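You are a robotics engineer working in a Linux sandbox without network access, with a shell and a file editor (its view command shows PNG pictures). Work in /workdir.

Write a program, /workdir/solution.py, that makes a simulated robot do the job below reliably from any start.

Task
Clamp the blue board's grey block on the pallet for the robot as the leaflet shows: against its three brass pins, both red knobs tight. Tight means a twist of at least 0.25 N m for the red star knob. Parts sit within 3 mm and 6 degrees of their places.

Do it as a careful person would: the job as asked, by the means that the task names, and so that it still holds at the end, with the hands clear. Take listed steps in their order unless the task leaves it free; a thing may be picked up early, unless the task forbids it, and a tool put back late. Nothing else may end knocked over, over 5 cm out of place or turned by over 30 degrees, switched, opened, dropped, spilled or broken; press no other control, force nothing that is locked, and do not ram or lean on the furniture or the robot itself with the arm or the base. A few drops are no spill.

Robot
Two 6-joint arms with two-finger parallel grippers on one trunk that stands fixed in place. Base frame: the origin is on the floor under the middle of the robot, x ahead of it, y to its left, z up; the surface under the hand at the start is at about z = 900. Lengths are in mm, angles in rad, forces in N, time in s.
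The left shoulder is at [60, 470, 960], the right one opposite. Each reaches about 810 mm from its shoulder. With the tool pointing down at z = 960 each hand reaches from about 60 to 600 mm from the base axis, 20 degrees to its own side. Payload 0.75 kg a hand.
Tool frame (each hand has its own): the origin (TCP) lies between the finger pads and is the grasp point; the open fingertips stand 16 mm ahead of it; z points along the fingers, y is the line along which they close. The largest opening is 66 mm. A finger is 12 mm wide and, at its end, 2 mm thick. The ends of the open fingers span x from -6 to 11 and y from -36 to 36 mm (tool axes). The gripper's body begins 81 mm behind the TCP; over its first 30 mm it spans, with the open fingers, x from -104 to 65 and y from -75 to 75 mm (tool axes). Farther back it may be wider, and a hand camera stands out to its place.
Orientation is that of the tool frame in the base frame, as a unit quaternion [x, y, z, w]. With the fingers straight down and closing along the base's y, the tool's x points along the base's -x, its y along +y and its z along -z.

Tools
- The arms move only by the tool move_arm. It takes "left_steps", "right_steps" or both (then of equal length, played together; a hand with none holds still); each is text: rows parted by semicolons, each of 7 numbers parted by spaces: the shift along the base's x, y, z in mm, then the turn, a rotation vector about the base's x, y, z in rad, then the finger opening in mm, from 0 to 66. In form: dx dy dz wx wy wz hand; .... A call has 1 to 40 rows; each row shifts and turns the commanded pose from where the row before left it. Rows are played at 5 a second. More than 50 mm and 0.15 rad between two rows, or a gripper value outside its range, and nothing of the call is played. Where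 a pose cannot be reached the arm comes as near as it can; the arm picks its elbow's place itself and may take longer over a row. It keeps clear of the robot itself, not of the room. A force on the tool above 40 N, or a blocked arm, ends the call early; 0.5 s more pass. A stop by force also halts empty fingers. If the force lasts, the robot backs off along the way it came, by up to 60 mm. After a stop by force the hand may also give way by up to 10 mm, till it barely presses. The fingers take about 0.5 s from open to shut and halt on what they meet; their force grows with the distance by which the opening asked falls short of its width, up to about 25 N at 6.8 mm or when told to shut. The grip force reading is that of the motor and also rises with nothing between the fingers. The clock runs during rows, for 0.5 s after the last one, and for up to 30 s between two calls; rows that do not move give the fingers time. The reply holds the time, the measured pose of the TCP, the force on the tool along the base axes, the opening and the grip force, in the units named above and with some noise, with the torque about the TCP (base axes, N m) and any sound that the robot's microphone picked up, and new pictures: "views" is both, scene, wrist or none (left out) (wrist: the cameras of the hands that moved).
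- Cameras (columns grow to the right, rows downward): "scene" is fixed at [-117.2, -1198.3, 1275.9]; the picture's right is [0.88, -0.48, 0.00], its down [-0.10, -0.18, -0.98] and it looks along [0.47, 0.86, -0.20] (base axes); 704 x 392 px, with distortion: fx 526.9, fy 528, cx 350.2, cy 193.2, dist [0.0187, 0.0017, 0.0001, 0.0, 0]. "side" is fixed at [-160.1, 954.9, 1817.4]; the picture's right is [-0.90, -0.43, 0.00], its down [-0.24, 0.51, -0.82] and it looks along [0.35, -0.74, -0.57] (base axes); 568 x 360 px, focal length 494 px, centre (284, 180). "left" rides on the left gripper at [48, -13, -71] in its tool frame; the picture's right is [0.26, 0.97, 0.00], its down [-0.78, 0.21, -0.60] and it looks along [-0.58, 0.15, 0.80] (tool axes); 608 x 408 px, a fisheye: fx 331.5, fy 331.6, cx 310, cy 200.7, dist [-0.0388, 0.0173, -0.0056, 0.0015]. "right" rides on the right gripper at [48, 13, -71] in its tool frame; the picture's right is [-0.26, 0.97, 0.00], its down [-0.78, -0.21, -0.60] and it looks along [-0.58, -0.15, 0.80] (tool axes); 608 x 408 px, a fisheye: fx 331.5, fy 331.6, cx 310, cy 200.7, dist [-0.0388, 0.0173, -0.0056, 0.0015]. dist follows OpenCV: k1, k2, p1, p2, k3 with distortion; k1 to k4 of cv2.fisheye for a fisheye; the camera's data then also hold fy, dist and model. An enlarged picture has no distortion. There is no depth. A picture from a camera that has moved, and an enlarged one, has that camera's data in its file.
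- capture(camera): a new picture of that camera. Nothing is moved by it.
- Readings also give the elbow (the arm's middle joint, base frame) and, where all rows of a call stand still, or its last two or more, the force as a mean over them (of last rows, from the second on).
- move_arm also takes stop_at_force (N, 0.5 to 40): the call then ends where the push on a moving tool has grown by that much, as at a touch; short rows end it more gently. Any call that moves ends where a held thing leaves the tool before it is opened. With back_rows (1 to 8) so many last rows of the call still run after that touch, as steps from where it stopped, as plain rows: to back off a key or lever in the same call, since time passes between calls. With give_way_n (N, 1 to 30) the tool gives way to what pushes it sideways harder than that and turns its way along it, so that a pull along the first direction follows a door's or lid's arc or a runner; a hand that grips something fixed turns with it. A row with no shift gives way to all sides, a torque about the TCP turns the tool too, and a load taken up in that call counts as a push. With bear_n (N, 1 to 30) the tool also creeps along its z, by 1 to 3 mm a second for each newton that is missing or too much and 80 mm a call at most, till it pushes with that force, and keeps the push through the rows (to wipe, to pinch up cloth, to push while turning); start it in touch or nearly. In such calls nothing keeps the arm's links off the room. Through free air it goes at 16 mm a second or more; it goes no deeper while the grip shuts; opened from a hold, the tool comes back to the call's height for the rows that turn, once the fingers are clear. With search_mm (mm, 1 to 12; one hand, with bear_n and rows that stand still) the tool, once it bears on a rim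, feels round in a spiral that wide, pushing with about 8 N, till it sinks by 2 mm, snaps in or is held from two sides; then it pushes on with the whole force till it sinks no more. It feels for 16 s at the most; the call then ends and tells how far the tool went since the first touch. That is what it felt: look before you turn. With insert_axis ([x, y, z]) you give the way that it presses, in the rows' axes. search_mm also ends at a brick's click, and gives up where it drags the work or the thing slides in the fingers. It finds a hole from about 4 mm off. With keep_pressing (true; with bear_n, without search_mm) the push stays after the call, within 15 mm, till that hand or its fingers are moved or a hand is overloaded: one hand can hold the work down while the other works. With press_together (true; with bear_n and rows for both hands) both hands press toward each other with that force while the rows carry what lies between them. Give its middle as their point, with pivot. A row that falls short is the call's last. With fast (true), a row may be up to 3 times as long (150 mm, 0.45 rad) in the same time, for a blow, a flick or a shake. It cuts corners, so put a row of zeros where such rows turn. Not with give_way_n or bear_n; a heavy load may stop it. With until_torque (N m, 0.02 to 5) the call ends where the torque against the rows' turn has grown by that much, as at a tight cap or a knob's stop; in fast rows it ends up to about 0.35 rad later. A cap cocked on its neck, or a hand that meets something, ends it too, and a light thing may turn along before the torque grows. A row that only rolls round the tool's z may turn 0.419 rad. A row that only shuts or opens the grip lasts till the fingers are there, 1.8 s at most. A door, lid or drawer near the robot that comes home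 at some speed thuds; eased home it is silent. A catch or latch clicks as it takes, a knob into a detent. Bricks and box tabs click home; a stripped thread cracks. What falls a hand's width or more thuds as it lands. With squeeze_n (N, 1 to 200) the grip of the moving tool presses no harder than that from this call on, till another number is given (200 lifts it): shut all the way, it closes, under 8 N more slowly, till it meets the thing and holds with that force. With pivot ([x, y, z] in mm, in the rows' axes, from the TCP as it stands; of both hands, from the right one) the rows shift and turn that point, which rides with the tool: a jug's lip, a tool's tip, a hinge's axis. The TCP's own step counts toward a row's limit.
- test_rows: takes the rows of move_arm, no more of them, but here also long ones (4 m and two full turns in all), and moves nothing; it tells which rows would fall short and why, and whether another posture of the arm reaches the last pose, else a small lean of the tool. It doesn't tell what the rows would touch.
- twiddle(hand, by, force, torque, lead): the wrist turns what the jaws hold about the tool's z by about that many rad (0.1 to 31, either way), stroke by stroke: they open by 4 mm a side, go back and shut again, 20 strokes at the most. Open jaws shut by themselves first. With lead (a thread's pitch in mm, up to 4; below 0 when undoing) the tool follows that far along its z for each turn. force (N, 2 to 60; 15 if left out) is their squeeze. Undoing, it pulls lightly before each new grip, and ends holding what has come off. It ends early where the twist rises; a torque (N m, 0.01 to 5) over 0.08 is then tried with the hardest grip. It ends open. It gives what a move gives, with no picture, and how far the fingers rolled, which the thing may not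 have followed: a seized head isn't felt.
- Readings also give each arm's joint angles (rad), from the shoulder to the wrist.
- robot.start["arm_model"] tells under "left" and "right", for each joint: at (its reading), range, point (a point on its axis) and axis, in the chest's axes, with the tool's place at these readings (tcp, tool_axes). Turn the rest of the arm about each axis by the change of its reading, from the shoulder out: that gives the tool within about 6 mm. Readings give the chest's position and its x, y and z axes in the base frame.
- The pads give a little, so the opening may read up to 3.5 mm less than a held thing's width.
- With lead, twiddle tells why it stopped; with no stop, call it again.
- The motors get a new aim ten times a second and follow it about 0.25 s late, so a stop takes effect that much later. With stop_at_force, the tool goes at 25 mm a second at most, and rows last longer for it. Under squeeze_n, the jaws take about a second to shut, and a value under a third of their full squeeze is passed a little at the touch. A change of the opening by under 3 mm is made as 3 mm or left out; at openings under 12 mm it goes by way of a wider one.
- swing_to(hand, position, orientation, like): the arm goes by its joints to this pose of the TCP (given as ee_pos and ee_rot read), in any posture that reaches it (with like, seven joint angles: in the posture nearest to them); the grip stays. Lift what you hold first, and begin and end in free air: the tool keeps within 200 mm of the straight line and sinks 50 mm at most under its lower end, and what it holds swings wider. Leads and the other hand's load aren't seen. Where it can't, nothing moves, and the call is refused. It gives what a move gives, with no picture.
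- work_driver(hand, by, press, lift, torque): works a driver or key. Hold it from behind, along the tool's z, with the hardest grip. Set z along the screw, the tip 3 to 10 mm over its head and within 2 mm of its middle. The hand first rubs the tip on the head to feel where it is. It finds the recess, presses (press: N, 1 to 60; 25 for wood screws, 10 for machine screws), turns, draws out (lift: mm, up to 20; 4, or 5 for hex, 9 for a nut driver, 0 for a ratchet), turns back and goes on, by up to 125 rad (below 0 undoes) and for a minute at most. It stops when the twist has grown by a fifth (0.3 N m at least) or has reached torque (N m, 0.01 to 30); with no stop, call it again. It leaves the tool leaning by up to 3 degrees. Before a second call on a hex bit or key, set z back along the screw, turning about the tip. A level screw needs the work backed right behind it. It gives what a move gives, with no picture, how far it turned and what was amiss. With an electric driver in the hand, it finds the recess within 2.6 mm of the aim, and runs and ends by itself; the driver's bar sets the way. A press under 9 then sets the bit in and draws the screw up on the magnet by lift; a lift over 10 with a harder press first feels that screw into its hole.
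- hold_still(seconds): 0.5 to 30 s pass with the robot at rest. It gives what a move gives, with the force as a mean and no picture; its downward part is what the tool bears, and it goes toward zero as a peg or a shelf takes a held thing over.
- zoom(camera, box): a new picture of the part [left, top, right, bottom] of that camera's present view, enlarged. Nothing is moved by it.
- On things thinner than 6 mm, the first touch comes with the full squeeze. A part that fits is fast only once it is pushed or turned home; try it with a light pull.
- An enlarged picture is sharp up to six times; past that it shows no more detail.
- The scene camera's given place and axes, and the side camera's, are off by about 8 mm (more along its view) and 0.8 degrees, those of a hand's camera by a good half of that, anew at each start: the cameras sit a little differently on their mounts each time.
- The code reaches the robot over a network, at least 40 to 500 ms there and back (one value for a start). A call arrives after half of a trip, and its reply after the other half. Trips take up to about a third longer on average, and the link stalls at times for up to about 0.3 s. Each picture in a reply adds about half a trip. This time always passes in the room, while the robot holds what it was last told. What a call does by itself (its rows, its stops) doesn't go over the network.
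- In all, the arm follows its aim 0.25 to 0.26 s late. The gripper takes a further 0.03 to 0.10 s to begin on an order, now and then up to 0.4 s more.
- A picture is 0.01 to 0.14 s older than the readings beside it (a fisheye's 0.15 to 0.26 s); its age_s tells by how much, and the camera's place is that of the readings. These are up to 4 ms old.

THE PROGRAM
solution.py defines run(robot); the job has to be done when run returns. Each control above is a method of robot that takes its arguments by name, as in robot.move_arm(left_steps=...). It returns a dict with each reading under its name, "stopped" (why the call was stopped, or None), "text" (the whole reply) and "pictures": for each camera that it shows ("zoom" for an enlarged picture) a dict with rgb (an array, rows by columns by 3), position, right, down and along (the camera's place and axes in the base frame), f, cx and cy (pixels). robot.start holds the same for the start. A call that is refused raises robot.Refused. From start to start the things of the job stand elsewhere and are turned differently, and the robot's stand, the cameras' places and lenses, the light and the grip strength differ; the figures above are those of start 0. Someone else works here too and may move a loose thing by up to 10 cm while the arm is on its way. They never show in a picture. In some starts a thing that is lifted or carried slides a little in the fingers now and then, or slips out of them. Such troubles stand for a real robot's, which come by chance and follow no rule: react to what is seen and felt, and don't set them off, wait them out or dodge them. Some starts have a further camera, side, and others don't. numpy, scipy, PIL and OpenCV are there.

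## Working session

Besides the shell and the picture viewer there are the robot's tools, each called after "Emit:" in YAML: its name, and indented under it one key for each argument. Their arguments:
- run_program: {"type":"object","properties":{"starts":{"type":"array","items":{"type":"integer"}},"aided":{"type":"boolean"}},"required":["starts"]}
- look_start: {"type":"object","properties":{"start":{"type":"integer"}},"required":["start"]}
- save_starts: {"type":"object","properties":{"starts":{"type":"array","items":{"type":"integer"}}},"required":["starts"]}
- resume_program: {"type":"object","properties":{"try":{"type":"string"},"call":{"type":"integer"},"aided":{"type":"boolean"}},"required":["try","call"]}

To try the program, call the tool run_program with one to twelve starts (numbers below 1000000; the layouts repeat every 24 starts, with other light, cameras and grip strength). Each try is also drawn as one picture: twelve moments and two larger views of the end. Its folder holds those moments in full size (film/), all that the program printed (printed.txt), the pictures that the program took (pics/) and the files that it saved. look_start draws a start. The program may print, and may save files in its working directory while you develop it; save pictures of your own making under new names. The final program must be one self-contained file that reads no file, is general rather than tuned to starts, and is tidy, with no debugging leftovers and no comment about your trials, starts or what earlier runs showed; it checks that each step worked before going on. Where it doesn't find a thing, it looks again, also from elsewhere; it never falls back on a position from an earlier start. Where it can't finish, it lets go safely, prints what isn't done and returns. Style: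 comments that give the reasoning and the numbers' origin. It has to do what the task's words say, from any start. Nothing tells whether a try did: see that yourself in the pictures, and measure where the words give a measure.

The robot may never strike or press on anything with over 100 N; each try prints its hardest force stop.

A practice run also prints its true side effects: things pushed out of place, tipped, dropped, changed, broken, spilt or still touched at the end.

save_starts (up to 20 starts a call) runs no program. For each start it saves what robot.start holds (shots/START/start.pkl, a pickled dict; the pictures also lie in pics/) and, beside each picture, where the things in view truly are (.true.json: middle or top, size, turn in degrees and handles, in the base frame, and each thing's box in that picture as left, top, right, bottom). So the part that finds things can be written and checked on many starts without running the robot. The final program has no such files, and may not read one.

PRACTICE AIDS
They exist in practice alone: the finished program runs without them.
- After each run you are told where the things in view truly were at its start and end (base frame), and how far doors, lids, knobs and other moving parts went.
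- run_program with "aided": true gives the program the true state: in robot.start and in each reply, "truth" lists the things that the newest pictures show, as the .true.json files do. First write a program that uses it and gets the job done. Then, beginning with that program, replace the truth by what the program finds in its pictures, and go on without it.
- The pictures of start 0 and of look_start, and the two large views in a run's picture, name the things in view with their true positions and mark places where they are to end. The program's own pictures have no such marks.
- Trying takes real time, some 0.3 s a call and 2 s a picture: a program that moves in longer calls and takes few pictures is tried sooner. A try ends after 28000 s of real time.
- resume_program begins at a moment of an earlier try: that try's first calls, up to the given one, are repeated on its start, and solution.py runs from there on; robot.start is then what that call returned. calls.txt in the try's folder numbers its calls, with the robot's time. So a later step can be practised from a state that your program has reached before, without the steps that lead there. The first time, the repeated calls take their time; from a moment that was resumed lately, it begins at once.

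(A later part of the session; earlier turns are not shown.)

```bash
cd /workdir; cat src/50_scene.py
```

```text
# ---------------------------------------------------------------- what the robot knows

class Part:
    def __init__(self, kind, T):
        self.kind, self.T = kind, T
        self.held = None  # its pose in the tool frame, while a hand holds it
        self.width = None  # between the fingers that hold it
        self.goal = None  # its place on the pallet, once it is seen to be there
        self.tight = False  # for a knob


class Scene:
    """The arms, the things found so far, and the ways to look at them."""

    def __init__(self, robot):
        self.calibration = Calibration()
        self.arms = [Arm(robot, name, self.calibration) for name in ("left", "right")]
        self.out = list(self.arms)  # the arms that are not parked
        self.random = np.random.default_rng(0)
        self.fixtures, self.parts, self.clutter = {}, [], []
        self.surveyed = False
        self.misfits = {}  # for each fixture: the views in a row that it did not fit
        self.last_seen = {}  # for a kind of which a part is lost: points where it was

    def missing(self, kind):
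        return len(kind.goals if kind in KINDS else [kind]) - sum(p.kind is kind for p in self.parts)

    def things(self, *without):
        """The shapes and poses of all that was found and is not in a hand."""
        return ([(shape, place(None)) for shape, place in self.fixtures.items() if shape not in without]
                + [(p.kind, p.T) for p in self.parts if p.held is None and p not in without])

    def terrain(self, *without):
        """What the hands keep clear of. A part that stands on its peg falls at a touch, so it gets 6 mm more."""
        unseen = [(UNSEEN, np.eye(4))] * any(map(self.missing, KINDS))
        berths = [(kind, shift(*aside) @ T) for kind, T in self.things(*without)
                  if abs(T[2, 2]) > 0.95 and min(norm((self.holes(kind) - T)[:, :3, 3], axis=1), default=0) > 7
                  for aside in circle(6, 4, n=6)]
        return Terrain(self.things(*without) + self.clutter + unseen + berths)

    def park(self, arm):
        if arm in self.out:
            beside = shift(*arm.shoulder + [230, 0, 200]) @ turn(EY, np.pi)
            arm.travel(arm.joints(beside), arm.opening, self.terrain())
            self.out.remove(arm)

    def go(self, arm, posture, opening=66):
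        """Go to a posture, or over it, and look. Only one arm at a time is over the work."""
        for other in self.arms:
            if other is not arm:
                self.park(other)
        self.out = [arm]
        arm.travel(posture, opening, self.terrain())
        return self.look(arm)

    def viewpoint(self, arm, points, near, earlier=(), without=()):
        """The posture whose picture adds most to the earlier views of the points, and how much."""
        a, b, c, d = self.random.random((4, 4000))
        cameras = (pose(p=self.random.choice(points, len(a))) @ turn(EZ, 2 * np.pi * a)
                   @ turn(EY, np.sqrt(b)) @ shift(z=near * (0.9 + 1.3 * c ** 2))
                   @ turn(EY, np.pi) @ turn(EZ, 2 * np.pi * d) @ turn(EX, -0.2))
        tools = cameras @ inv(self.calibration.errors(arm)[2])
        q = arm.solve(tools)
        picks = np.flatnonzero((arm.slack(q) > 0) & (tools[:, 2, 2] < -0.6))[:300]
        picks = picks[self.terrain().headroom(tools[picks], arm.outline(66), arm.STRAY)[0] > arm.SAG]
        if not len(picks):
            return None, 0
        cameras, q = cameras[picks], q[picks]
        terrain = Terrain(self.things(*without))
        worth = sight(cameras, points, near, terrain, arm.blind)
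        rays = unit(cameras[:, None, :3, 3] - points)
        for view in earlier:
            # A second view is worth half, and only if it comes from 30 degrees away.
            apart = norm(rays - unit(view.T[:3, 3] - points), axis=2)
            had = sight(view.T[None], points, near, terrain, view.arm.blind)
            worth *= 1 - np.minimum(2 * had, 1) * (1 - np.minimum(apart, 0.5))
        worth = worth.mean(1)
        best = np.argmax(worth * (1 - 0.06 * np.abs(q - arm.posture).max(1)))
        return q[best], worth[best]

    def view(self, arm, *window):
        view = View(arm.picture(*window), np.eye(4))
        view.arm, view.posture, view.fingers = arm, arm.posture, hand_shape(arm.width, True)
        view.number = TRACE["n"] = TRACE["n"] + 1  #DBG
        keep("view", arm=arm.name, q=arm.posture, width=arm.width, pic=view.picture, n=view.number)  #DBG
        return self.placed(view)

    def placed(self, view):
        """The view, with its camera where the calibration now puts it."""
        view.T = view.arm.camera(view.posture)
        view.hand = [(view.fingers, view.arm.tool_at(view.posture))]
        return view

    def look(self, arm):
        """Take a wide picture, and learn from it where its camera truly is."""
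        view = self.view(arm)
        self.calibration.loosen(arm, 0.001)
        for shape, place in self.fixtures.items():
            others = self.things(shape) + arm.carried()
            if self.shows(view, shape, place(None), others):
                self.misfits[shape] += 1
                settled = self.calibration.cov
                for slide in 0, 4, 20:
                    self.calibration.unsettle(shape, self.arms, slide)
                    if self.register(view, shape, place, others):
                        self.misfits[shape] = 0
                        break
                    self.calibration.cov = settled
                # One view may be spoilt by a shadow or a glare; three running are not.
                if self.misfits[shape] == 3:
                    self.surveyed = False
                    raise Setback(f"the {shape.name} is not where it was")
        keep("look", n=view.number, T=view.T, tool=arm.tool, state=self.calibration.state, cov=self.calibration.cov, parts=[(p.kind.name, p.T if p.held is None else arm.tool @ p.held) for p in self.parts])  #DBG
        return view

    def look_at(self, points, near, earlier=(), without=(), arms=None):
        """Look at points from a new side, with the arm that sees them best."""
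        offers = [(*self.viewpoint(arm, points, near, earlier, without), arm)
                  for arm in arms or self.arms]
        posture, _, arm = max(offers, key=lambda offer: offer[1] * (4 + (offer[2] in self.out)))
        if posture is None:
            raise Setback("no place to look from")
        return self.go(arm, posture)

    @staticmethod
    def shows(view, shape, T, others=()):
        """Whether a fixture can be fitted. From afar the view is so flat that wrong fits look good too."""
        return norm(T[:3, 3] - view.T[:3, 3]) < 520 and len(view.edges(shape, T, others)) >= 70

    def register(self, view, shape, place, others, least=50):
        """Fit a fixture, and correct the calibration by the fit."""
        def relation(state):
            return inv(view.arm.camera(view.posture, state)) @ place(state)

        if not self.shows(view, shape, place(None), others):
            return False
        T, _, prior = self.calibration.expect(relation)
        # The encoders' steps of 1.5 mrad blur each single view.
        prior = prior + spread([0.3] * 3 + [0.001] * 3)
        own = view.from_camera(others)
        vague = np.trace(prior[:3, :3]) > 16
        fit = (best_fit(shape, T, prior, [own], (), 9, (70, 50, 30, 16, 9, 5, 3)) if vague
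               else Fit(shape, T, prior, [own], (), (9, 5, 3)))
        good = fit.seen >= least and fit.support > 0.4 + vague * 20 / fit.seen
        say("   reg", view.number, shape.name, vague, fit.seen, fit.support, gap(inv(T), inv(fit.T)) * [1, 1, 1, 57, 57, 57])  #DBG
        if good:
            self.calibration.learn(relation, fit.T, prior, fit.cov)
            self.placed(view)
        return good

    def register_fingers(self, arm, views):
        """Learn the camera's seat from the open fingers, seen against all those backgrounds."""
        def relation(state):
            return inv(self.calibration.errors(arm, state)[2])

        T, _, prior = self.calibration.expect(relation)
        own = [view.from_camera() for view in views]
        for view in own:
            view.hand = []
        fit = best_fit(views[0].fingers, T, prior, own, (), 30, (24, 14, 9, 5, 3))
        say("fingers", arm.name, fit.seen, fit.support, gap(T, fit.T) * [1, 1, 1, 57, 57, 57], np.diag(prior)[:3] ** 0.5)  #DBG
        if fit.support < 0.5:
            raise Setback(f"the {arm.name} camera does not show its fingers")
        self.calibration.learn(relation, fit.T, prior, fit.cov)

    def spot_fixtures(self, view):
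        """Try yellow stripes for the pallet, then blue patches for the board.

        Returns points on those that did not fit, which are worth a better look.
        """
        calibration, hints = self.calibration, []
        across = turn(EZ, -np.pi / 2)
        if PALLET not in self.fixtures:
            for T, length, width in list(view.patches(YELLOW, 0.25, 0)):
                if 60 < length < 330 and width < 40:
                    T, before = T @ across @ shift(55), calibration.state.copy()
                    calibration.state = calibration.centred_on(T, self.arms)
                    if self.register(self.placed(view), PALLET, lambda _: np.eye(4), (), 250):
                        self.fixtures[PALLET] = lambda _: np.eye(4)
                        self.clutter = [(BEHIND, np.eye(4))]
                        return self.spot_fixtures(view)
                    calibration.state = before
                    self.placed(view)
                    hints.append(apply(T, PALLET.marks[1][:, :3]))
        elif BOARD not in self.fixtures:
            for T, length, width in list(view.patches(BLUE, 0.2, BOARD_TOP)):
                if 60 < width and length < 450:
                    T = T @ across
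                    calibration.state[:3] = *T[:2, 3], yaw_of(T[:, 0])
                    if length > 250 and self.register(view, BOARD, calibration.board, (), 200):
                        self.fixtures[BOARD] = calibration.board
                        break
                    hints.append(apply(T, BOARD.marks[0][::4, :3]))
        return hints

    def find_fixtures(self):
        self.calibration.reset()
        self.misfits = {PALLET: 0, BOARD: 0}
        self.fixtures, self.parts, self.clutter = {}, [], [(UNSEEN, shift(1040, 0, 200))]
        bench = np.mgrid[350:620:30, -400:401:30, 900:901].reshape(3, -1).T
        views, hints = [], []
        for _ in range(16):
            hinted = bool(hints)
            points = hints.pop(0) if hinted else apply(self.calibration.errors(self.arms[0])[0], bench)
            views.append(self.look_at(points + 25 * EZ, 300, () if hinted else [*map(self.placed, views)]))
            known = len(self.fixtures)
            fresh = self.spot_fixtures(views[-1])
            if BOARD in self.fixtures:
                return
            if not hinted or len(self.fixtures) > known:
                hints = fresh
        raise Setback("the pallet and the board were not found")

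    def ground(self, border, step):
        """A grid of points over the fixtures and a border round them."""
        grid = np.mgrid[-400:300:step, -800:801:step, 5:6].reshape(3, -1).T.astype(float)
        return grid[np.any([shape.distance(apply(inv(place(None)), grid)) < border
                            for shape, place in self.fixtures.items()], 0)
                    & (BEHIND.distance(grid) > 0)]

    def survey(self):
        """Find the fixtures, and calibrate both arms on views that cover them; return the views."""
        self.find_fixtures()
        views = []
        for arm in sorted(self.arms, key=lambda arm: arm not in self.out):
            own = []
            for _ in range(5):
                own.append(self.look_at(self.ground(55, 25), 230, views + own, arms=[arm]))
            self.register_fingers(arm, own)
            views += own
        keep("survey", n=[v.number for v in views], state=self.calibration.state, cov=self.calibration.cov)  #DBG
        for shape, place in self.fixtures.items():
            fit = Fit(shape, place(None), spread([0.5] * 3 + [0.002] * 3),
                      [*map(self.placed, views)], self.things(shape), (3,))
            say("SURVEY", shape.name, fit.seen, fit.merit)  #DBG
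            if fit.merit < 0.28:
                raise Setback(f"the views of the {shape.name} do not agree")
        return views

    def refit(self, part, views):
        """Fit a resting part near where it should be; tell whether it is there."""
        kind = part.kind
        fit = best_fit(kind, part.T, resting_doubt(kind, part.T), views, self.things(part), 5)
        say("   refit", [v.number for v in views], kind.name, fit.seen, fit.merit, gap(part.T, fit.T) * [1, 1, 1, 57, 57, 57])  #DBG
        keep("fit", n=views[-1].number, cam=views[-1].T, tool=views[-1].hand[0][1], kind=kind.name, T=fit.T, T0=part.T)  #DBG
        if fit.merit > 0.33:
            part.T = fit.T
        return fit.merit > 0.33

    def lose(self, part, reason, places):
        self.parts.remove(part)
        self.last_seen[part.kind] = np.atleast_2d(places)
        raise Setback(f"a {part.kind.name} {reason}")

    def confirm(self, part):
        """Look at a part from two sides; if it is not there, it is lost."""
        views = []
        for _ in range(2):
            views.append(self.look_at(apply(part.T, part.kind.points[::3]), 170, views, [part]))
        if not self.refit(part, views):
            self.lose(part, "is not where it was", part.T[:3, 3])

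    def doubted(self, view):
        """The parts that a view should show plainly but does not."""
        doubted = []
        for part in self.parts:
            if part.held is None and part.kind in KINDS and norm(part.T[:3, 3] - view.T[:3, 3]) < 350:
                fit = Fit(part.kind, part.T, resting_doubt(part.kind, part.T), [view], self.things(part), (6, 4, 3))
                whole = len(part.kind.edges(apply(inv(part.T), view.T[:3, 3])))
                if fit.seen > 0.6 * whole and fit.support < 0.22:
                    say("   DOUBT", view.number, part.kind.name, part.T[:3, 3], fit.seen, fit.support)  #DBG
                    doubted.append(part)
        return doubted

    def holes(self, kind):
        """The poses of a pin or a pillar in the holes of the board and of the pallet."""
        if kind not in (PIN, PILLAR):
            return np.zeros((0, 4, 4))
        mouths = [self.calibration.board() @ shift(*hole) for hole in BOARD_HOLES]
        mouths += [shift(*hole) for hole in PIN_HOLES + PILLAR_HOLES]
        return mouths @ shift(z=kind.foot - kind.entry)

    def search(self, kind, spots, views):
        """Take in the missing things of a kind that the views show; return a doubtful fit, if any."""
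        def vacant(fit):
            core = apply(fit.T, 0.6 * kind.points)
            return all(p.kind.distance(apply(inv(p.T), core)).min() > 0 for p in self.parts)

        def sure(fit):
            """True fits come to 0.45 and more; chance ones to under 0.3, if seen in two views."""
            return fit.merit > 0.38 and fit.seen > 1.2 * len(kind.edges(apply(inv(fit.T), views[-1].T[:3, 3])))

        seats = [*self.holes(kind), *shift(z=5) @ self.holes(kind)] or (kind.goals if kind in KINDS else [])
        if kind is KNOB:
            seats = [T @ shift(z=z) @ turn(EZ, np.arange(0, 60, 15) * DEG) for T in seats for z in (1, 4, 7)]
        while before := self.missing(kind):
            fits = candidates(kind, spots, views, self.things(), seats)
            say("search", kind.name, len(spots), len(views), *[f"{f.merit:.2f}@{f.T[:3, 3].round()}" for f in fits[:4]])  #DBG
            for fit in fits:
                if self.missing(kind) and sure(fit) and vacant(fit):
                    self.parts.append(Part(kind, fit.T))
            if self.missing(kind) == before:
                return next((fit for fit in fits if fit.merit > 0.22 and vacant(fit)), None)
        return None

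    def seek(self, kind, spots, views, rounds):
        """Search those spots, with further views of them and of what is doubtful while a part is missing."""
        doubtful = self.search(kind, spots, views) if views else None
        for _ in range(rounds):
            if not self.missing(kind):
                return
            targets = [(self.random.choice(spots, 200), 220)] * 3
            if doubtful:
                targets[:1] = [(apply(doubtful.T, kind.points[::3]), 180)] * 2
            for points, near in targets:
                views.append(self.look_at(points, near, views))
            doubtful = self.search(kind, spots, views)

    def take_stock(self):
        """Find the parts on and round the board: the plainest first, since each explains edges away."""
        views, spots = self.survey(), self.ground(150, 4)
        off = BOARD.distance(apply(inv(self.calibration.board()), spots))
        for kind in KNOB, STRAP, BLOCK:
            self.search(kind, spots[off < 20], views)
        for thing in HANDLE, TIN:
            self.search(thing, spots[off > 20][::3], views)
        for kind in KNOB, STRAP, BLOCK, PIN, PILLAR:
            self.search(kind, spots[off < 125], views)
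        self.surveyed = True
        for kind in filter(self.missing, KINDS[::-1]):
            self.seek(kind, spots, views, 2)

    def find_lost(self):
        """Look for missing parts: first round where they were last, then all over."""
        for kind in filter(self.missing, KINDS):
            spots, views = self.ground(190, 4), []
            if kind in self.last_seen:
                off = norm(spots[:, None, :2] - self.last_seen.pop(kind)[:, :2], axis=2).min(1)
                self.seek(kind, spots[off < off.min() + 120], views, 2)
            self.seek(kind, spots, views, 4)
            if self.missing(kind):
                raise Setback(f"a {kind.name} is nowhere to be seen")
```

```bash
cd /workdir; cat src/60_plan.py src/35_terrain.py; cat lg.sh; cat dev/e9.py; python3 build.py dev/e9.py
```

```text
# ---------------------------------------------------------------- choosing grips

# A place to put a part. entry: how far it sinks there after the first touch.
# goal: which of its kind's goals that is, or None for a rest on the way.
Place = namedtuple("Place", "T entry goal cost", defaults=[0])
# grip: the tool's pose in the part's frame. cost: of the whole way that this move begins.
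Move = namedtuple("Move", "cost part arm grip width opening place")
MOVE_COST = 3.0  # one more pick and place is as bad as leaning the hand by 55 degrees at both ends
FIRST_TURN = 45 * DEG  # a knob is turned this far onto its thread before it is let go


def rate_poses(arm, kind, tools, widths, terrain, lift, margin):
    """The cost of each tool pose (inf if it is impossible) and the opening that fits there.

    Plans are made with a margin, so that they still hold when the grip comes out a little off.
    """
    costs, openings, strain = np.full(len(tools), np.inf), np.zeros(len(tools)), np.zeros(len(tools))
    lean, roll = np.arccos(np.clip(-tools[:, 2, 2], -1, 1)), np.abs(tools[:, 2, 1])
    # The hand comes straight down, so its fingers have to close about level.
    level = np.flatnonzero((lean < (84 - 6 * margin) * DEG) & (roll < 0.55))
    q = arm.solve(tools[level])
    bends = np.array([q[:, 2], arm.solve(shift(z=lift) @ tools[level])[:, 2], q[:, 4] + 0.3])
    # With a nearly straight elbow or wrist the arm moves jerkily; far out it is too weak for the block.
    strain[level] = (12 * (np.maximum(0.8 - bends, 0) ** 2).sum(0)
                     + 24 * np.maximum(arm.moment(q, kind.weight) - 11.4, 0) ** 2)
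    for width in np.unique(widths):
        picks = level[(arm.slack(q) > 0.06 * margin) & (widths[level] == width)]
        for spare, cost in ((12, 0), (6, 0.8)):
            opening = min(width + spare, 66)
            points = hand_points(width, opening)
            tight, near, wide = terrain.headroom(tools[picks], points, 1 + margin, 5, 10) < 1.5 * margin - 1
            cost = np.where(tight, np.inf, cost + 1.5 * near + 0.4 * wide)
            better = cost < costs[picks]
            costs[picks[better]], openings[picks[better]] = cost[better], opening
            picks = picks[near]
    return costs + (lean / (45 * DEG)) ** 2 + 6 * roll + strain, openings


def rate_place(arm, kind, place, grips, widths, terrain, margin=1):
    """The cost and the opening for each grip of a part at a place."""
    turns = np.linspace(0, -FIRST_TURN, 3 if kind is KNOB and place.goal is not None else 1)
    rated = np.array([rate_poses(arm, kind, T @ grips, widths, terrain, place.entry + 8, margin)
                      for T in place.T @ turn(EZ, turns)])
    return rated[:, 0].max(0) + place.cost, rated[:, 1].min(0)


class Station:
    """A place of a part, with the cheapest twin of each grip for each arm."""

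    def __init__(self, arms, kind, place, terrain):
        grips, widths = (kind.twins[:, None] @ kind.grips).reshape(-1, 4, 4), np.tile(kind.widths, len(kind.twins))
        rated = np.array([rate_place(arm, kind, place, grips, widths, terrain) for arm in arms])
        costs, self.openings = rated.swapaxes(0, 1).reshape(2, len(arms), len(kind.twins), -1)
        self.place, self.costs, self.twins = place, costs.min(1), costs.argmin(1)


def rests(scene, kind, terrain):
    """Free places to put a part down for a new grip or for the other arm."""
    places = [Place(T, kind.entry, None) for T in scene.holes(kind) if terrain.height(T[:3, 3], 12) < 1]
    board = scene.calibration.board()
    # On the board, or on the bench before the pallet, no nearer its edge than the board lies.
    front = apply(board, SLAB.corners)[:, 0].min()
    x, y, yaw = np.random.default_rng(0).uniform(-1, 1, (3, 600))
    for side in kind.sides:
        height = -apply(side, kind.corners)[:, 2].min()
        for T, half in ((board, (70, 125)), (shift(front + 45, 0, BENCH), (5, 125))):
            poses = T @ shift(x * half[0], y * half[1], height) @ turn(EZ, np.pi * yaw) @ side
            under = apply(poses, kind.points)
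            flat = (terrain.height(under) > T[2, 3] - 1) & (terrain.height(under, 10) < T[2, 3] + 1)
            # What can roll is laid so that it would roll along the bench, not off it.
            safe = flat.all(1) & ((np.abs(poses[:, 1, 2]) < 0.7) | (kind is BLOCK))
            places += [Place(spot, 0, None, 1.5 * (side is TOPPLED)) for spot in poses[safe][:25]]
    return places


def plan(scene, part, wishes, variety=0):
    """For each list of places, the first move on the part's cheapest way to one; its cost may be inf.

    variety scatters the grips' costs, so that a way that has failed is not tried for ever.
    """
    kind, terrain = part.kind, scene.terrain(part)
    grip_costs = kind.grip_costs + variety * scene.random.random((2, len(kind.grips)))
    start = Station(scene.arms, kind, Place(part.T, kind.entry * kind.round, None), terrain)
    ends = [[Station(scene.arms, kind, place, terrain) for place in wish] for wish in wishes]
    stations = sum(ends, [start])

    def cheapest(ends):
        costs = np.array([station.costs for station in stations])
        legs = np.array([(own + costs + grip_costs).min((1, 2)) for own in costs]) + MOVE_COST
        to_go = np.array([0 if station in ends else np.inf for station in stations])
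        for _ in range(3):
            to_go = np.minimum(to_go, (legs + to_go).min(1))
        end = stations[np.argmin(legs[0] + to_go)]
        arm, grip = np.unravel_index(np.argmin(start.costs + end.costs + grip_costs), start.costs.shape)
        twin = start.twins[arm, grip]
        return Move((legs[0] + to_go).min(), part, scene.arms[arm], kind.twins[twin] @ kind.grips[grip],
                    kind.widths[grip], start.openings[arm, twin, grip], end.place)

    # Rests are rated only where a way over one of them could be the cheaper.
    moves, spare = [*map(cheapest, ends)], rests(scene, kind, terrain)
    for cost in sorted({place.cost for place in spare}):
        if any(move.cost > 2 * (MOVE_COST + cost) + start.costs.min() + min(end.costs.min() for end in own)
               for move, own in zip(moves, ends)):
            stations += [Station(scene.arms, kind, place, terrain) for place in spare if place.cost == cost]
            moves = [*map(cheapest, ends)]
    say("plan", kind.name, part.T[:3, 3].round(), len(stations), *[f"{m.cost:.1f}{m.arm.name[0]}>{m.place.T[:3, 3].round()}" for m in moves])  #DBG
    return moves


def landing(arm, places, terrain):
    """For the load as it sits in the hand: the best of the places, its pose there and the opening."""
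    part, offers = arm.load, []
    grips = part.kind.twins @ inv(part.held)
    for place in places:
        costs, openings = rate_place(arm, part.kind, place, grips, np.full(len(grips), part.width), terrain, 0)
        # Of poses that are about as good, the one that the wrist is nearest to.
        costs += 0.1 * np.abs(arm.solve(place.T @ grips) - arm.posture).max(1)
        offers += zip(costs, [place] * len(costs), place.T @ part.kind.twins, openings)
    cost, *best = min(offers, key=lambda offer: offer[0], default=[np.inf])
    return best if np.isfinite(cost) else None


def widest_swing(scene, knob):
    """The arm and the grip that turn a knob farthest at a stroke, and the yaws it runs between."""
    terrain, yaws, offers = scene.terrain(knob), np.arange(72) * 5 * DEG, []
    for arm in scene.arms:
        for grip in KNOB.grips[(KNOB.grip_costs == 0) & (KNOB.grips[:, 2, 2] < -0.2)]:
            tools = KNOB.goals[knob.goal] @ turn(EZ, yaws) @ grip
            free = ((arm.slack(arm.solve(shift(z=KNOB.entry) @ tools)) > 0.12)
                    & (terrain.headroom(tools, hand_points(62), 8)[0] > 4))
            ends = np.flatnonzero(~np.tile(free, 2))
            run = np.diff(ends).argmax()
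            low, high = (ends[run] + 1) * 5 * DEG, (ends[run + 1] - 1) * 5 * DEG
            # A leaning hand swings the whole arm about, so it has to earn that.
            offers.append((high - low - 0.8 * np.arccos(-grip[2, 2]), arm, grip, high, low))
    return max(offers, key=lambda offer: offer[0])[1:]
# ---------------------------------------------------------------- keeping clear

class Terrain:
    """The height of what stands on the bench, on a 1 mm grid. The hands come from above."""

    LOW, SIZE = np.array([-500, -900]), np.array([1300, 1800])

    def __init__(self, things):
        self.maps = {0: np.full(self.SIZE, BENCH, np.float32)}
        for shape, T in things:
            for solid in shape.solids:
                self.add(solid, T)

    def add(self, solid, T):
        corners = self.cells(apply(T, solid.corners))
        window = tuple(slice(cells.min(), cells.max() + 1) for cells in corners)
        grid = np.moveaxis(np.mgrid[window], 0, -1) + self.LOW
        normals = solid.normals @ T[:3, :3].T
        up = np.where(np.abs(normals[:, 2]) < 1e-6, 1e-6, normals[:, 2])
        bound = (solid.offsets + normals @ T[:3, 3] - grid @ normals[:, :2].T) / up
        top, bottom = bound[..., up > 0].min(-1), bound[..., up < 0].max(-1)
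        heights = self.maps[0][window]
        heights[:] = np.maximum(heights, np.where(top >= bottom, top, BENCH))

    def cells(self, points):
        return tuple(np.clip(points[..., i] + (0.5 - self.LOW[i]), 0, self.SIZE[i] - 1).astype(int)
                     for i in (0, 1))

    def height(self, points, radius=0):
        """The greatest height within that radius of each point."""
        if radius not in self.maps:
            disc = cv2.getStructuringElement(cv2.MORPH_ELLIPSE, (2 * radius + 1,) * 2)
            self.maps[radius] = cv2.dilate(self.maps[0], disc)
        return self.maps[radius][self.cells(points)]

    def headroom(self, poses, points, *radii):
        """For each radius and pose: how far the points stay above all within that radius."""
        room = np.zeros((len(radii), len(poses)))
        for first in range(0, len(poses), 100):
            placed = apply(poses[first:first + 100], points)
            for row, radius in zip(room, radii):
                row[first:first + 100] = (placed[..., 2] - self.height(placed, radius)).min(1)
        return room
# lg.sh run start t0 t1 [grep -v pattern]
awk -v a=$3 -v b=$4 '$1>=a && $1<=b' runs/$(printf %03d $1)_*start$2/log.txt | grep -v "${5:-zzzz}" | sed -E 's/([0-9]\.[0-9])[0-9]([] ])/\1\2/g;s/  */ /g;s/\[ /[/g;s/ \]/]/g;s/^ *([0-9]+)\.[0-9]/\1/;s/(sink.*\]) \S+$/\1/;s/sink/s/' | cut -c1-150
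main=run
def run(robot):
    TRACE['on']=True;keep('start',start=robot.start)
    class Spy:
        start=robot.start
        def __getattr__(s,k): return getattr(robot,k)
        def zoom(s,**k):
            r=robot.zoom(**k)
            if r.get('truth'): keep('truth',things=[t for t in r['truth'] if any(n in t['name'] for n in('pin','block','pillar','strap','knob','pallet','board'))])
            return r
    main(Spy())
```

Emit:
run_program:
  starts: [0,1,3,5,9,2,6,7]
  aided: true

```text
start 0: the program ran to its end; ended at 1238 s after 631 calls; force stops 0; side effects: none; picture: runs/016_start0/film.png
truly, at the start (base frame, mm): brass stop pin middle [320.0, -206.0, 925.0], turned -90.0 degrees; brass stop pin middle [320.0, -256.0, 925.0], turned -90.0 degrees; brass stop pin middle [320.0, -306.0, 925.0], turned -90.0 degrees; small grey block middle [380.0, -256.0, 952.0], turned -90.0 degrees; heel pillar middle [518.0, -238.0, 911.0], turned 90.0 degrees; black clamp strap middle [317.0, -416.0, 933.0], turned -90.0 degrees; heel pillar middle [366.0, -144.0, 943.0], turned 112.0 degrees; black clamp strap middle [377.0, -416.0, 933.0], turned -90.0 degrees; red star knob middle [443.0, -361.0, 935.0], turned -90.0 degrees; red star knob middle [442.0, -441.0, 935.0], turned -90.0 degrees; clamp kit board middle [380.0, -331.0, 913.0], turned -90.0 degrees; red T-handle vice wrench middle [599.0, -301.0, 912.0], turned -85.0 degrees; swarf tin middle [590.0, -420.0, 925.0], turned -90.0 degrees; blue shop rag middle [622.0, 318.0, 901.0], its own corners [[506.0, 427.0, 901.0], [512.0, 209.0, 901.0], [732.0, 214.0, 901.0], [726.0, 432.0, 901.0]], 100% lying open
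truly, at the end (base frame, mm): brass stop pin middle [458.0, 66.0, 929.0], turned -97.0 degrees; brass stop pin middle [484.0, 44.0, 929.0], turned -95.0 degrees; brass stop pin middle [484.0, 0.0, 929.0], turned -78.0 degrees; small grey block middle [459.0, 22.0, 956.0], turned -89.0 degrees; heel pillar middle [459.0, -81.0, 956.0], turned 4.0 degrees; black clamp strap middle [459.0, -47.0, 994.0], turned -89.0 degrees; heel pillar middle [457.0, 123.0, 956.0], turned 47.0 degrees; black clamp strap middle [457.0, 90.0, 994.0], turned 90.0 degrees; red star knob middle [458.0, 87.0, 1015.0], turned -110.0 degrees; red star knob middle [442.0, -441.0, 935.0], turned -90.0 degrees; clamp kit board middle [380.0, -331.0, 913.0], turned -90.0 degrees; swarf tin middle [590.0, -420.0, 925.0], turned -90.0 degrees; red T-handle vice wrench middle [599.0, -301.0, 912.0], turned -84.0 degrees; paint brush middle [580.0, -610.0, 908.0], turned -82.0 degrees
truly, parts that move: front vice jaw slides from -12 (shut) to 22 (open) mm: 0 at the start, 0 to 0 on the way, 0 at the end; red plate lock lever turns from 0 (shut) to 60 (open) degrees: 0 at the start, 0 to 0 on the way, 0 at the end
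Setback: the right arm was stopped: stopped in row 6 (right hand): the held thing left the tool; the commanded pose is now the measured one.
Setback: the hand has lost the knob.
Setback: the left arm was stopped: stopped in row 2 (left hand): the arm was blocked (hand on something outside); the commanded pose is now the measured one.
Setback: the left arm was stopped: it fell short.
Setback: the left arm was stopped: stopped in row 3 (left hand): the arm was blocked; the commanded pose is now the measured one.
Setback: the left arm was stopped: it fell short.
Setback: the left arm was stopped: it fell short.
Setback: the left arm was stopped: stopped in row 18 (left hand): the arm was blocked; the commanded pose is now the measured one.
Setback: the left arm was stopped: it fell short.
Not done: 3 x pin, 2 x knob.

start 1: the program ran to its end; ended at 1436 s after 803 calls; force stops 0; side effects: none; picture: runs/016_start1/film.png
truly, at the start (base frame, mm): brass stop pin middle [279.0, -100.0, 919.0], turned -101.0 degrees; brass stop pin middle [330.0, -135.0, 925.0], turned -90.0 degrees; brass stop pin middle [278.0, -152.0, 919.0], turned -96.0 degrees; small grey block middle [390.0, -135.0, 952.0], turned -90.0 degrees; heel pillar middle [528.0, -111.0, 911.0], turned 89.0 degrees; black clamp strap middle [328.0, -295.0, 933.0], turned -90.0 degrees; heel pillar middle [281.0, -64.0, 943.0], turned -75.0 degrees; black clamp strap middle [388.0, -295.0, 933.0], turned -90.0 degrees; red star knob middle [453.0, -240.0, 935.0], turned -90.0 degrees; red star knob middle [453.0, -320.0, 935.0], turned -90.0 degrees; clamp kit board middle [390.0, -210.0, 913.0], turned -90.0 degrees; steel pallet middle [460.0, 120.0, 955.0], turned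 -90.0 degrees; red T-handle vice wrench middle [599.0, -201.0, 912.0], turned -85.0 degrees; swarf tin middle [590.0, -320.0, 925.0], turned -90.0 degrees; swarf curl middle [597.0, -320.0, 909.0], turned -87.0 degrees; pallet leaflet middle [705.0, 83.0, 1033.0], turned -88.0 degrees
truly, at the end (base frame, mm): brass stop pin middle [482.0, 143.0, 929.0], turned 11.0 degrees; brass stop pin middle [481.0, 99.0, 929.0], turned -48.0 degrees; brass stop pin middle [457.0, 167.0, 929.0], turned -157.0 degrees; small grey block middle [457.0, 123.0, 956.0], turned -91.0 degrees; heel pillar middle [454.0, 20.0, 956.0], turned 17.0 degrees; black clamp strap middle [455.0, 54.0, 994.0], turned -93.0 degrees; heel pillar middle [459.0, 224.0, 956.0], turned -64.0 degrees; black clamp strap middle [458.0, 190.0, 994.0], turned 89.0 degrees; red star knob middle [458.0, 188.0, 1015.0], turned 160.0 degrees; red star knob middle [455.0, 56.0, 1015.0], turned -56.0 degrees; clamp kit board middle [390.0, -210.0, 913.0], turned -90.0 degrees; paint brush middle [580.0, -510.0, 908.0], turned -82.0 degrees; swarf tin middle [590.0, -320.0, 925.0], turned -90.0 degrees; swarf curl middle [610.0, -323.0, 909.0], turned -81.0 degrees; blue shop rag middle [622.0, 418.0, 901.0], its own corners [[506.0, 527.0, 901.0], [512.0, 309.0, 901.0], [732.0, 314.0, 901.0], [726.0, 531.0, 901.0]], 100% lying open; red T-handle vice wrench middle [599.0, -201.0, 912.0], turned -85.0 degrees
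truly, parts that move: front vice jaw slides from -12 (shut) to 22 (open) mm: 0 at the start, 0 to 0 on the way, 0 at the end
Setback: the right arm was stopped: stopped in row 5 (right hand): the held thing left the tool; the commanded pose is now the measured one.
Setback: a knob is not in the fingers.
Setback: the hand has lost the knob.
Setback: a knob is not where it was.
The block is clamped.

start 3: the program ran to its end; ended at 1706 s after 897 calls; force stops 0; side effects: none; picture: runs/016_start3/film.png
truly, at the start (base frame, mm): brass stop pin middle [330.0, -85.0, 925.0], turned -90.0 degrees; brass stop pin middle [275.0, -139.0, 919.0], turned -179.0 degrees; brass stop pin middle [330.0, -185.0, 925.0], turned -90.0 degrees; small grey block middle [390.0, -135.0, 952.0], turned -90.0 degrees; heel pillar middle [381.0, -17.0, 911.0], turned 179.0 degrees; black clamp strap middle [328.0, -295.0, 933.0], turned -90.0 degrees; heel pillar middle [528.0, -132.0, 911.0], turned 91.0 degrees; black clamp strap middle [388.0, -295.0, 933.0], turned -90.0 degrees; red star knob middle [453.0, -240.0, 935.0], turned -90.0 degrees; red star knob middle [453.0, -320.0, 935.0], turned -90.0 degrees; steel pallet middle [460.0, 120.0, 955.0], turned -90.0 degrees; clamp kit board middle [390.0, -210.0, 913.0], turned -90.0 degrees; red T-handle vice wrench middle [599.0, -201.0, 912.0], turned -85.0 degrees; swarf tin middle [590.0, -320.0, 925.0], turned -90.0 degrees; pallet leaflet middle [703.0, 81.0, 1033.0], turned -91.0 degrees; paint brush middle [580.0, -510.0, 908.0], turned -82.0 degrees
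truly, at the end (base frame, mm): brass stop pin middle [477.0, 100.0, 929.0], turned -138.0 degrees; brass stop pin middle [479.0, 144.0, 929.0], turned -73.0 degrees; brass stop pin middle [455.0, 168.0, 929.0], turned -126.0 degrees; small grey block middle [453.0, 124.0, 956.0], turned -93.0 degrees; heel pillar middle [457.0, 225.0, 956.0], turned -58.0 degrees; black clamp strap middle [449.0, 55.0, 994.0], turned -93.0 degrees; heel pillar middle [448.0, 21.0, 956.0], turned 81.0 degrees; black clamp strap middle [455.0, 192.0, 994.0], turned 87.0 degrees; red star knob middle [450.0, 58.0, 1015.0], turned -122.0 degrees; red star knob middle [456.0, 189.0, 1015.0], turned -37.0 degrees; clamp kit board middle [390.0, -210.0, 913.0], turned -90.0 degrees; paint brush middle [580.0, -510.0, 908.0], turned -82.0 degrees; swarf tin middle [590.0, -320.0, 925.0], turned -90.0 degrees; blue shop rag middle [622.0, 418.0, 901.0], its own corners [[506.0, 527.0, 901.0], [512.0, 309.0, 901.0], [732.0, 314.0, 901.0], [726.0, 531.0, 901.0]], 100% lying open; swarf curl middle [610.0, -323.0, 909.0], turned -81.0 degrees
truly, parts that move: red plate lock lever turns from 0 (shut) to 60 (open) degrees: 0 at the start, 0 to 0 on the way, 0 at the end
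Setback: a pillar is nowhere to be seen.
Setback: a pillar is nowhere to be seen.
Setback: a knob is not where it was.
The block is clamped.

start 5: the program ran to its end; ended at 2400 s after 1211 calls; force stops 0; side effects: none; picture: runs/016_start5/film.png
truly, at the start (base frame, mm): brass stop pin middle [276.0, -102.0, 919.0], turned -100.0 degrees; brass stop pin middle [330.0, -135.0, 925.0], turned -90.0 degrees; brass stop pin middle [330.0, -185.0, 925.0], turned -90.0 degrees; small grey block middle [390.0, -135.0, 952.0], turned -90.0 degrees; heel pillar middle [291.0, -44.0, 943.0], turned -81.0 degrees; black clamp strap middle [328.0, -295.0, 933.0], turned -90.0 degrees; heel pillar middle [457.0, -45.0, 943.0], turned -59.0 degrees; black clamp strap middle [388.0, -295.0, 933.0], turned -90.0 degrees; red star knob middle [453.0, -240.0, 935.0], turned -90.0 degrees; red star knob middle [453.0, -320.0, 935.0], turned -90.0 degrees; clamp kit board middle [390.0, -210.0, 913.0], turned -90.0 degrees; steel pallet middle [460.0, 120.0, 955.0], turned -90.0 degrees; red T-handle vice wrench middle [599.0, -201.0, 912.0], turned -85.0 degrees; swarf tin middle [590.0, -320.0, 925.0], turned -90.0 degrees; pallet leaflet middle [685.0, 87.0, 1033.0], turned -92.0 degrees
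truly, at the end (base frame, mm): brass stop pin middle [483.0, 143.0, 929.0], turned -33.0 degrees; brass stop pin middle [482.0, 99.0, 929.0], turned -124.0 degrees; brass stop pin middle [458.0, 166.0, 929.0], turned -137.0 degrees; small grey block middle [457.0, 122.0, 956.0], turned -92.0 degrees; heel pillar middle [459.0, 224.0, 956.0], turned -40.0 degrees; black clamp strap middle [458.0, 189.0, 994.0], turned 89.0 degrees; heel pillar middle [454.0, 20.0, 956.0], turned -75.0 degrees; black clamp strap middle [454.0, 53.0, 994.0], turned -91.0 degrees; red star knob middle [458.0, 188.0, 1015.0], turned -105.0 degrees; red star knob middle [455.0, 56.0, 1015.0], turned -121.0 degrees; clamp kit board middle [390.0, -210.0, 913.0], turned -90.0 degrees; paint brush middle [580.0, -510.0, 908.0], turned -82.0 degrees; swarf tin middle [590.0, -320.0, 925.0], turned -90.0 degrees; swarf curl middle [610.0, -323.0, 909.0], turned -81.0 degrees; blue shop rag middle [622.0, 418.0, 901.0], its own corners [[506.0, 527.0, 901.0], [512.0, 309.0, 901.0], [732.0, 314.0, 901.0], [726.0, 532.0, 901.0]], 100% lying open
truly, parts that move: red plate lock lever turns from 0 (shut) to 60 (open) degrees: 0 at the start, 0 to 0 on the way, 0 at the end; front vice jaw slides from -12 (shut) to 22 (open) mm: 0 at the start, 0 to 0 on the way, 0 at the end
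Setback: the left arm was stopped: it fell short.
Setback: the left arm was stopped: it fell short.
Setback: no strap lies so that it can be gripped.
Setback: no pillar lies so that it can be gripped.
Setback: no pillar lies so that it can be gripped.
Setback: no pillar lies so that it can be gripped.
Setback: no pillar lies so that it can be gripped.
Setback: no pillar lies so that it can be gripped.
Setback: no pillar lies so that it can be gripped.
Setback: no pillar lies so that it can be gripped.
Setback: no pillar lies so that it can be gripped.
Setback: a pin is nowhere to be seen.
The block is clamped.

start 9: the program ran to its end; ended at 1932 s after 1220 calls; force stops 0; side effects: none; picture: runs/016_start9/film.png
truly, at the start (base frame, mm): brass stop pin middle [386.0, -55.0, 919.0], turned 115.0 degrees; brass stop pin middle [442.0, -245.0, 925.0], turned -91.0 degrees; brass stop pin middle [382.0, -301.0, 919.0], turned 51.0 degrees; small grey block middle [502.0, -246.0, 952.0], turned -91.0 degrees; heel pillar middle [428.0, -126.0, 911.0], turned 179.0 degrees; black clamp strap middle [438.0, -405.0, 933.0], turned -91.0 degrees; heel pillar middle [562.0, -261.0, 952.0], turned -91.0 degrees; black clamp strap middle [498.0, -405.0, 933.0], turned -91.0 degrees; red star knob middle [564.0, -351.0, 935.0], turned -91.0 degrees; red star knob middle [563.0, -431.0, 935.0], turned -91.0 degrees; clamp kit board middle [501.0, -321.0, 913.0], turned -91.0 degrees
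truly, at the end (base frame, mm): brass stop pin middle [585.0, 42.0, 929.0], turned 69.0 degrees; brass stop pin middle [585.0, -2.0, 929.0], turned 24.0 degrees; brass stop pin middle [560.0, 65.0, 929.0], turned 19.0 degrees; small grey block middle [560.0, 21.0, 956.0], turned 89.0 degrees; heel pillar middle [560.0, 122.0, 956.0], turned 94.0 degrees; black clamp strap middle [560.0, 89.0, 994.0], turned 90.0 degrees; heel pillar middle [559.0, -82.0, 956.0], turned -133.0 degrees; black clamp strap middle [560.0, -48.0, 994.0], turned -90.0 degrees; red star knob middle [560.0, 86.0, 1015.0], turned 36.0 degrees; red star knob middle [560.0, -46.0, 1015.0], turned -76.0 degrees; clamp kit board middle [501.0, -321.0, 913.0], turned -91.0 degrees
truly, parts that move: front vice jaw slides from -12 (shut) to 22 (open) mm: 0 at the start, 0 to 0 on the way, 0 at the end; red plate lock lever turns from 0 (shut) to 60 (open) degrees: 0 at the start, 0 to 0 on the way, 0 at the end
Setback: a knob is not where it was.
Setback: a knob is not where it was.
Setback: the hand has lost the knob.
Setback: a knob is not where it was.
The block is clamped.

start 2: the program ran to its end; ended at 1530 s after 863 calls; force stops 0; side effects: none; picture: runs/016_start2/film.png
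truly, at the start (base frame, mm): brass stop pin middle [385.0, 7.0, 919.0], turned 11.0 degrees; brass stop pin middle [332.0, -72.0, 919.0], turned 4.0 degrees; brass stop pin middle [330.0, -176.0, 919.0], turned 55.0 degrees; small grey block middle [440.0, -85.0, 952.0], turned -90.0 degrees; heel pillar middle [500.0, -325.0, 943.0], turned -90.0 degrees; black clamp strap middle [378.0, -245.0, 933.0], turned -90.0 degrees; heel pillar middle [425.0, 2.0, 943.0], turned -40.0 degrees; black clamp strap middle [438.0, -245.0, 933.0], turned -90.0 degrees; red star knob middle [503.0, -190.0, 935.0], turned -90.0 degrees; red star knob middle [503.0, -270.0, 935.0], turned -90.0 degrees; clamp kit board middle [440.0, -160.0, 913.0], turned -90.0 degrees; steel pallet middle [510.0, 170.0, 955.0], turned -90.0 degrees; red T-handle vice wrench middle [649.0, -151.0, 912.0], turned -85.0 degrees; swarf curl middle [620.0, -270.0, 909.0], turned -99.0 degrees; swarf curl middle [633.0, -273.0, 909.0], turned -93.0 degrees; swarf tin middle [640.0, -270.0, 925.0], turned -90.0 degrees
truly, at the end (base frame, mm): brass stop pin middle [532.0, 149.0, 929.0], turned -26.0 degrees; brass stop pin middle [533.0, 193.0, 929.0], turned 23.0 degrees; brass stop pin middle [508.0, 216.0, 929.0], turned 34.0 degrees; small grey block middle [508.0, 172.0, 956.0], turned -91.0 degrees; heel pillar middle [505.0, 69.0, 956.0], turned -149.0 degrees; black clamp strap middle [505.0, 104.0, 994.0], turned -91.0 degrees; heel pillar middle [509.0, 273.0, 956.0], turned -27.0 degrees; black clamp strap middle [509.0, 239.0, 994.0], turned 90.0 degrees; red star knob middle [509.0, 237.0, 1015.0], turned -23.0 degrees; red star knob middle [506.0, 105.0, 1015.0], turned -148.0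 degrees; clamp kit board middle [440.0, -160.0, 913.0], turned -90.0 degrees; paint brush middle [630.0, -460.0, 908.0], turned -82.0 degrees; steel pallet middle [507.0, 171.0, 955.0], turned -91.0 degrees
truly, parts that move: front vice jaw slides from -12 (shut) to 22 (open) mm: 0 at the start, 0 to 0 on the way, 0 at the end
Setback: a block is not where it was.
The block is clamped.

start 6: the program ran to its end; ended at 936 s after 531 calls; force stops 0; side effects: none; picture: runs/016_start6/film.png
truly, at the start (base frame, mm): brass stop pin middle [282.0, 120.0, 919.0], turned -82.0 degrees; brass stop pin middle [278.0, 90.0, 919.0], turned -91.0 degrees; brass stop pin middle [330.0, 15.0, 925.0], turned -90.0 degrees; small grey block middle [390.0, 65.0, 952.0], turned -90.0 degrees; heel pillar middle [298.0, -180.0, 943.0], turned 133.0 degrees; black clamp strap middle [328.0, -95.0, 933.0], turned -90.0 degrees; heel pillar middle [505.0, 156.0, 943.0], turned -133.0 degrees; black clamp strap middle [388.0, -95.0, 933.0], turned -90.0 degrees; red star knob middle [453.0, -40.0, 935.0], turned -90.0 degrees; red star knob middle [453.0, -120.0, 935.0], turned -90.0 degrees; clamp kit board middle [390.0, -10.0, 913.0], turned -90.0 degrees; steel pallet middle [460.0, 320.0, 955.0], turned -90.0 degrees; red T-handle vice wrench middle [599.0, -1.0, 912.0], turned -85.0 degrees; swarf tin middle [590.0, -120.0, 925.0], turned -90.0 degrees; swarf curl middle [597.0, -120.0, 909.0], turned -87.0 degrees; pallet leaflet middle [708.0, 278.0, 1033.0], turned -89.0 degrees
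truly, at the end (base frame, mm): brass stop pin middle [459.0, 365.0, 929.0], turned 26.0 degrees; brass stop pin middle [485.0, 298.0, 929.0], turned -87.0 degrees; brass stop pin middle [485.0, 342.0, 929.0], turned -10.0 degrees; small grey block middle [460.0, 320.0, 956.0], turned -90.0 degrees; heel pillar middle [460.0, 218.0, 956.0], turned -87.0 degrees; black clamp strap middle [459.0, 388.0, 994.0], turned 90.0 degrees; heel pillar middle [460.0, 422.0, 956.0], turned -128.0 degrees; black clamp strap middle [459.0, 253.0, 994.0], turned -90.0 degrees; red star knob middle [460.0, 386.0, 1015.0], turned 24.0 degrees; red star knob middle [460.0, 254.0, 1015.0], turned 34.0 degrees; steel pallet middle [460.0, 320.0, 955.0], turned -90.0 degrees; paint brush middle [580.0, -310.0, 908.0], turned -82.0 degrees; blue shop rag middle [622.0, 618.0, 901.0], its own corners [[506.0, 727.0, 901.0], [512.0, 509.0, 901.0], [732.0, 514.0, 901.0], [726.0, 731.0, 901.0]], 100% lying open
truly, parts that move: front vice jaw slides from -12 (shut) to 22 (open) mm: 0 at the start, 0 to 0 on the way, 0 at the end
The block is clamped.

start 7: the program ran to its end; ended at 1593 s after 743 calls; force stops 0; side effects: none; picture: runs/016_start7/film.png
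truly, at the start (base frame, mm): brass stop pin middle [341.0, 110.0, 919.0], turned -73.0 degrees; brass stop pin middle [325.0, 21.0, 919.0], turned -12.0 degrees; brass stop pin middle [326.0, -28.0, 919.0], turned -14.0 degrees; small grey block middle [440.0, 15.0, 952.0], turned -90.0 degrees; heel pillar middle [498.0, 128.0, 926.0], turned 117.0 degrees; black clamp strap middle [378.0, -145.0, 933.0], turned -90.0 degrees; heel pillar middle [500.0, 0.0, 952.0], turned -90.0 degrees; black clamp strap middle [438.0, -145.0, 933.0], turned -90.0 degrees; red star knob middle [503.0, -90.0, 935.0], turned -90.0 degrees; red star knob middle [503.0, -170.0, 935.0], turned -90.0 degrees; clamp kit board middle [440.0, -60.0, 913.0], turned -90.0 degrees; steel pallet middle [510.0, 270.0, 955.0], turned -90.0 degrees; red T-handle vice wrench middle [649.0, -51.0, 912.0], turned -85.0 degrees; swarf curl middle [620.0, -170.0, 909.0], turned -99.0 degrees; swarf curl middle [633.0, -173.0, 909.0], turned -93.0 degrees; swarf tin middle [640.0, -170.0, 925.0], turned -90.0 degrees
truly, at the end (base frame, mm): brass stop pin middle [509.0, 315.0, 929.0], turned 147.0 degrees; brass stop pin middle [534.0, 292.0, 929.0], turned -5.0 degrees; brass stop pin middle [534.0, 248.0, 929.0], turned -75.0 degrees; small grey block middle [507.0, 271.0, 956.0], turned -90.0 degrees; heel pillar middle [507.0, 169.0, 956.0], turned 64.0 degrees; black clamp strap middle [507.0, 203.0, 994.0], turned -89.0 degrees; heel pillar middle [509.0, 372.0, 956.0], turned 168.0 degrees; black clamp strap middle [508.0, 339.0, 994.0], turned 90.0 degrees; red star knob middle [509.0, 336.0, 1015.0], turned 55.0 degrees; red star knob middle [508.0, 204.0, 1015.0], turned -38.0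 degrees; steel pallet middle [508.0, 270.0, 955.0], turned -90.0 degrees; paint brush middle [630.0, -360.0, 908.0], turned -82.0 degrees
truly, parts that move: front vice jaw slides from -12 (shut) to 22 (open) mm: 0 at the start, 0 to 0 on the way, 0 at the end
Setback: the left arm was stopped: stopped in row 8 (left hand): the held thing left the tool; the commanded pose is now the measured one.
Setback: a pin is not in the fingers.
The block is clamped.
```

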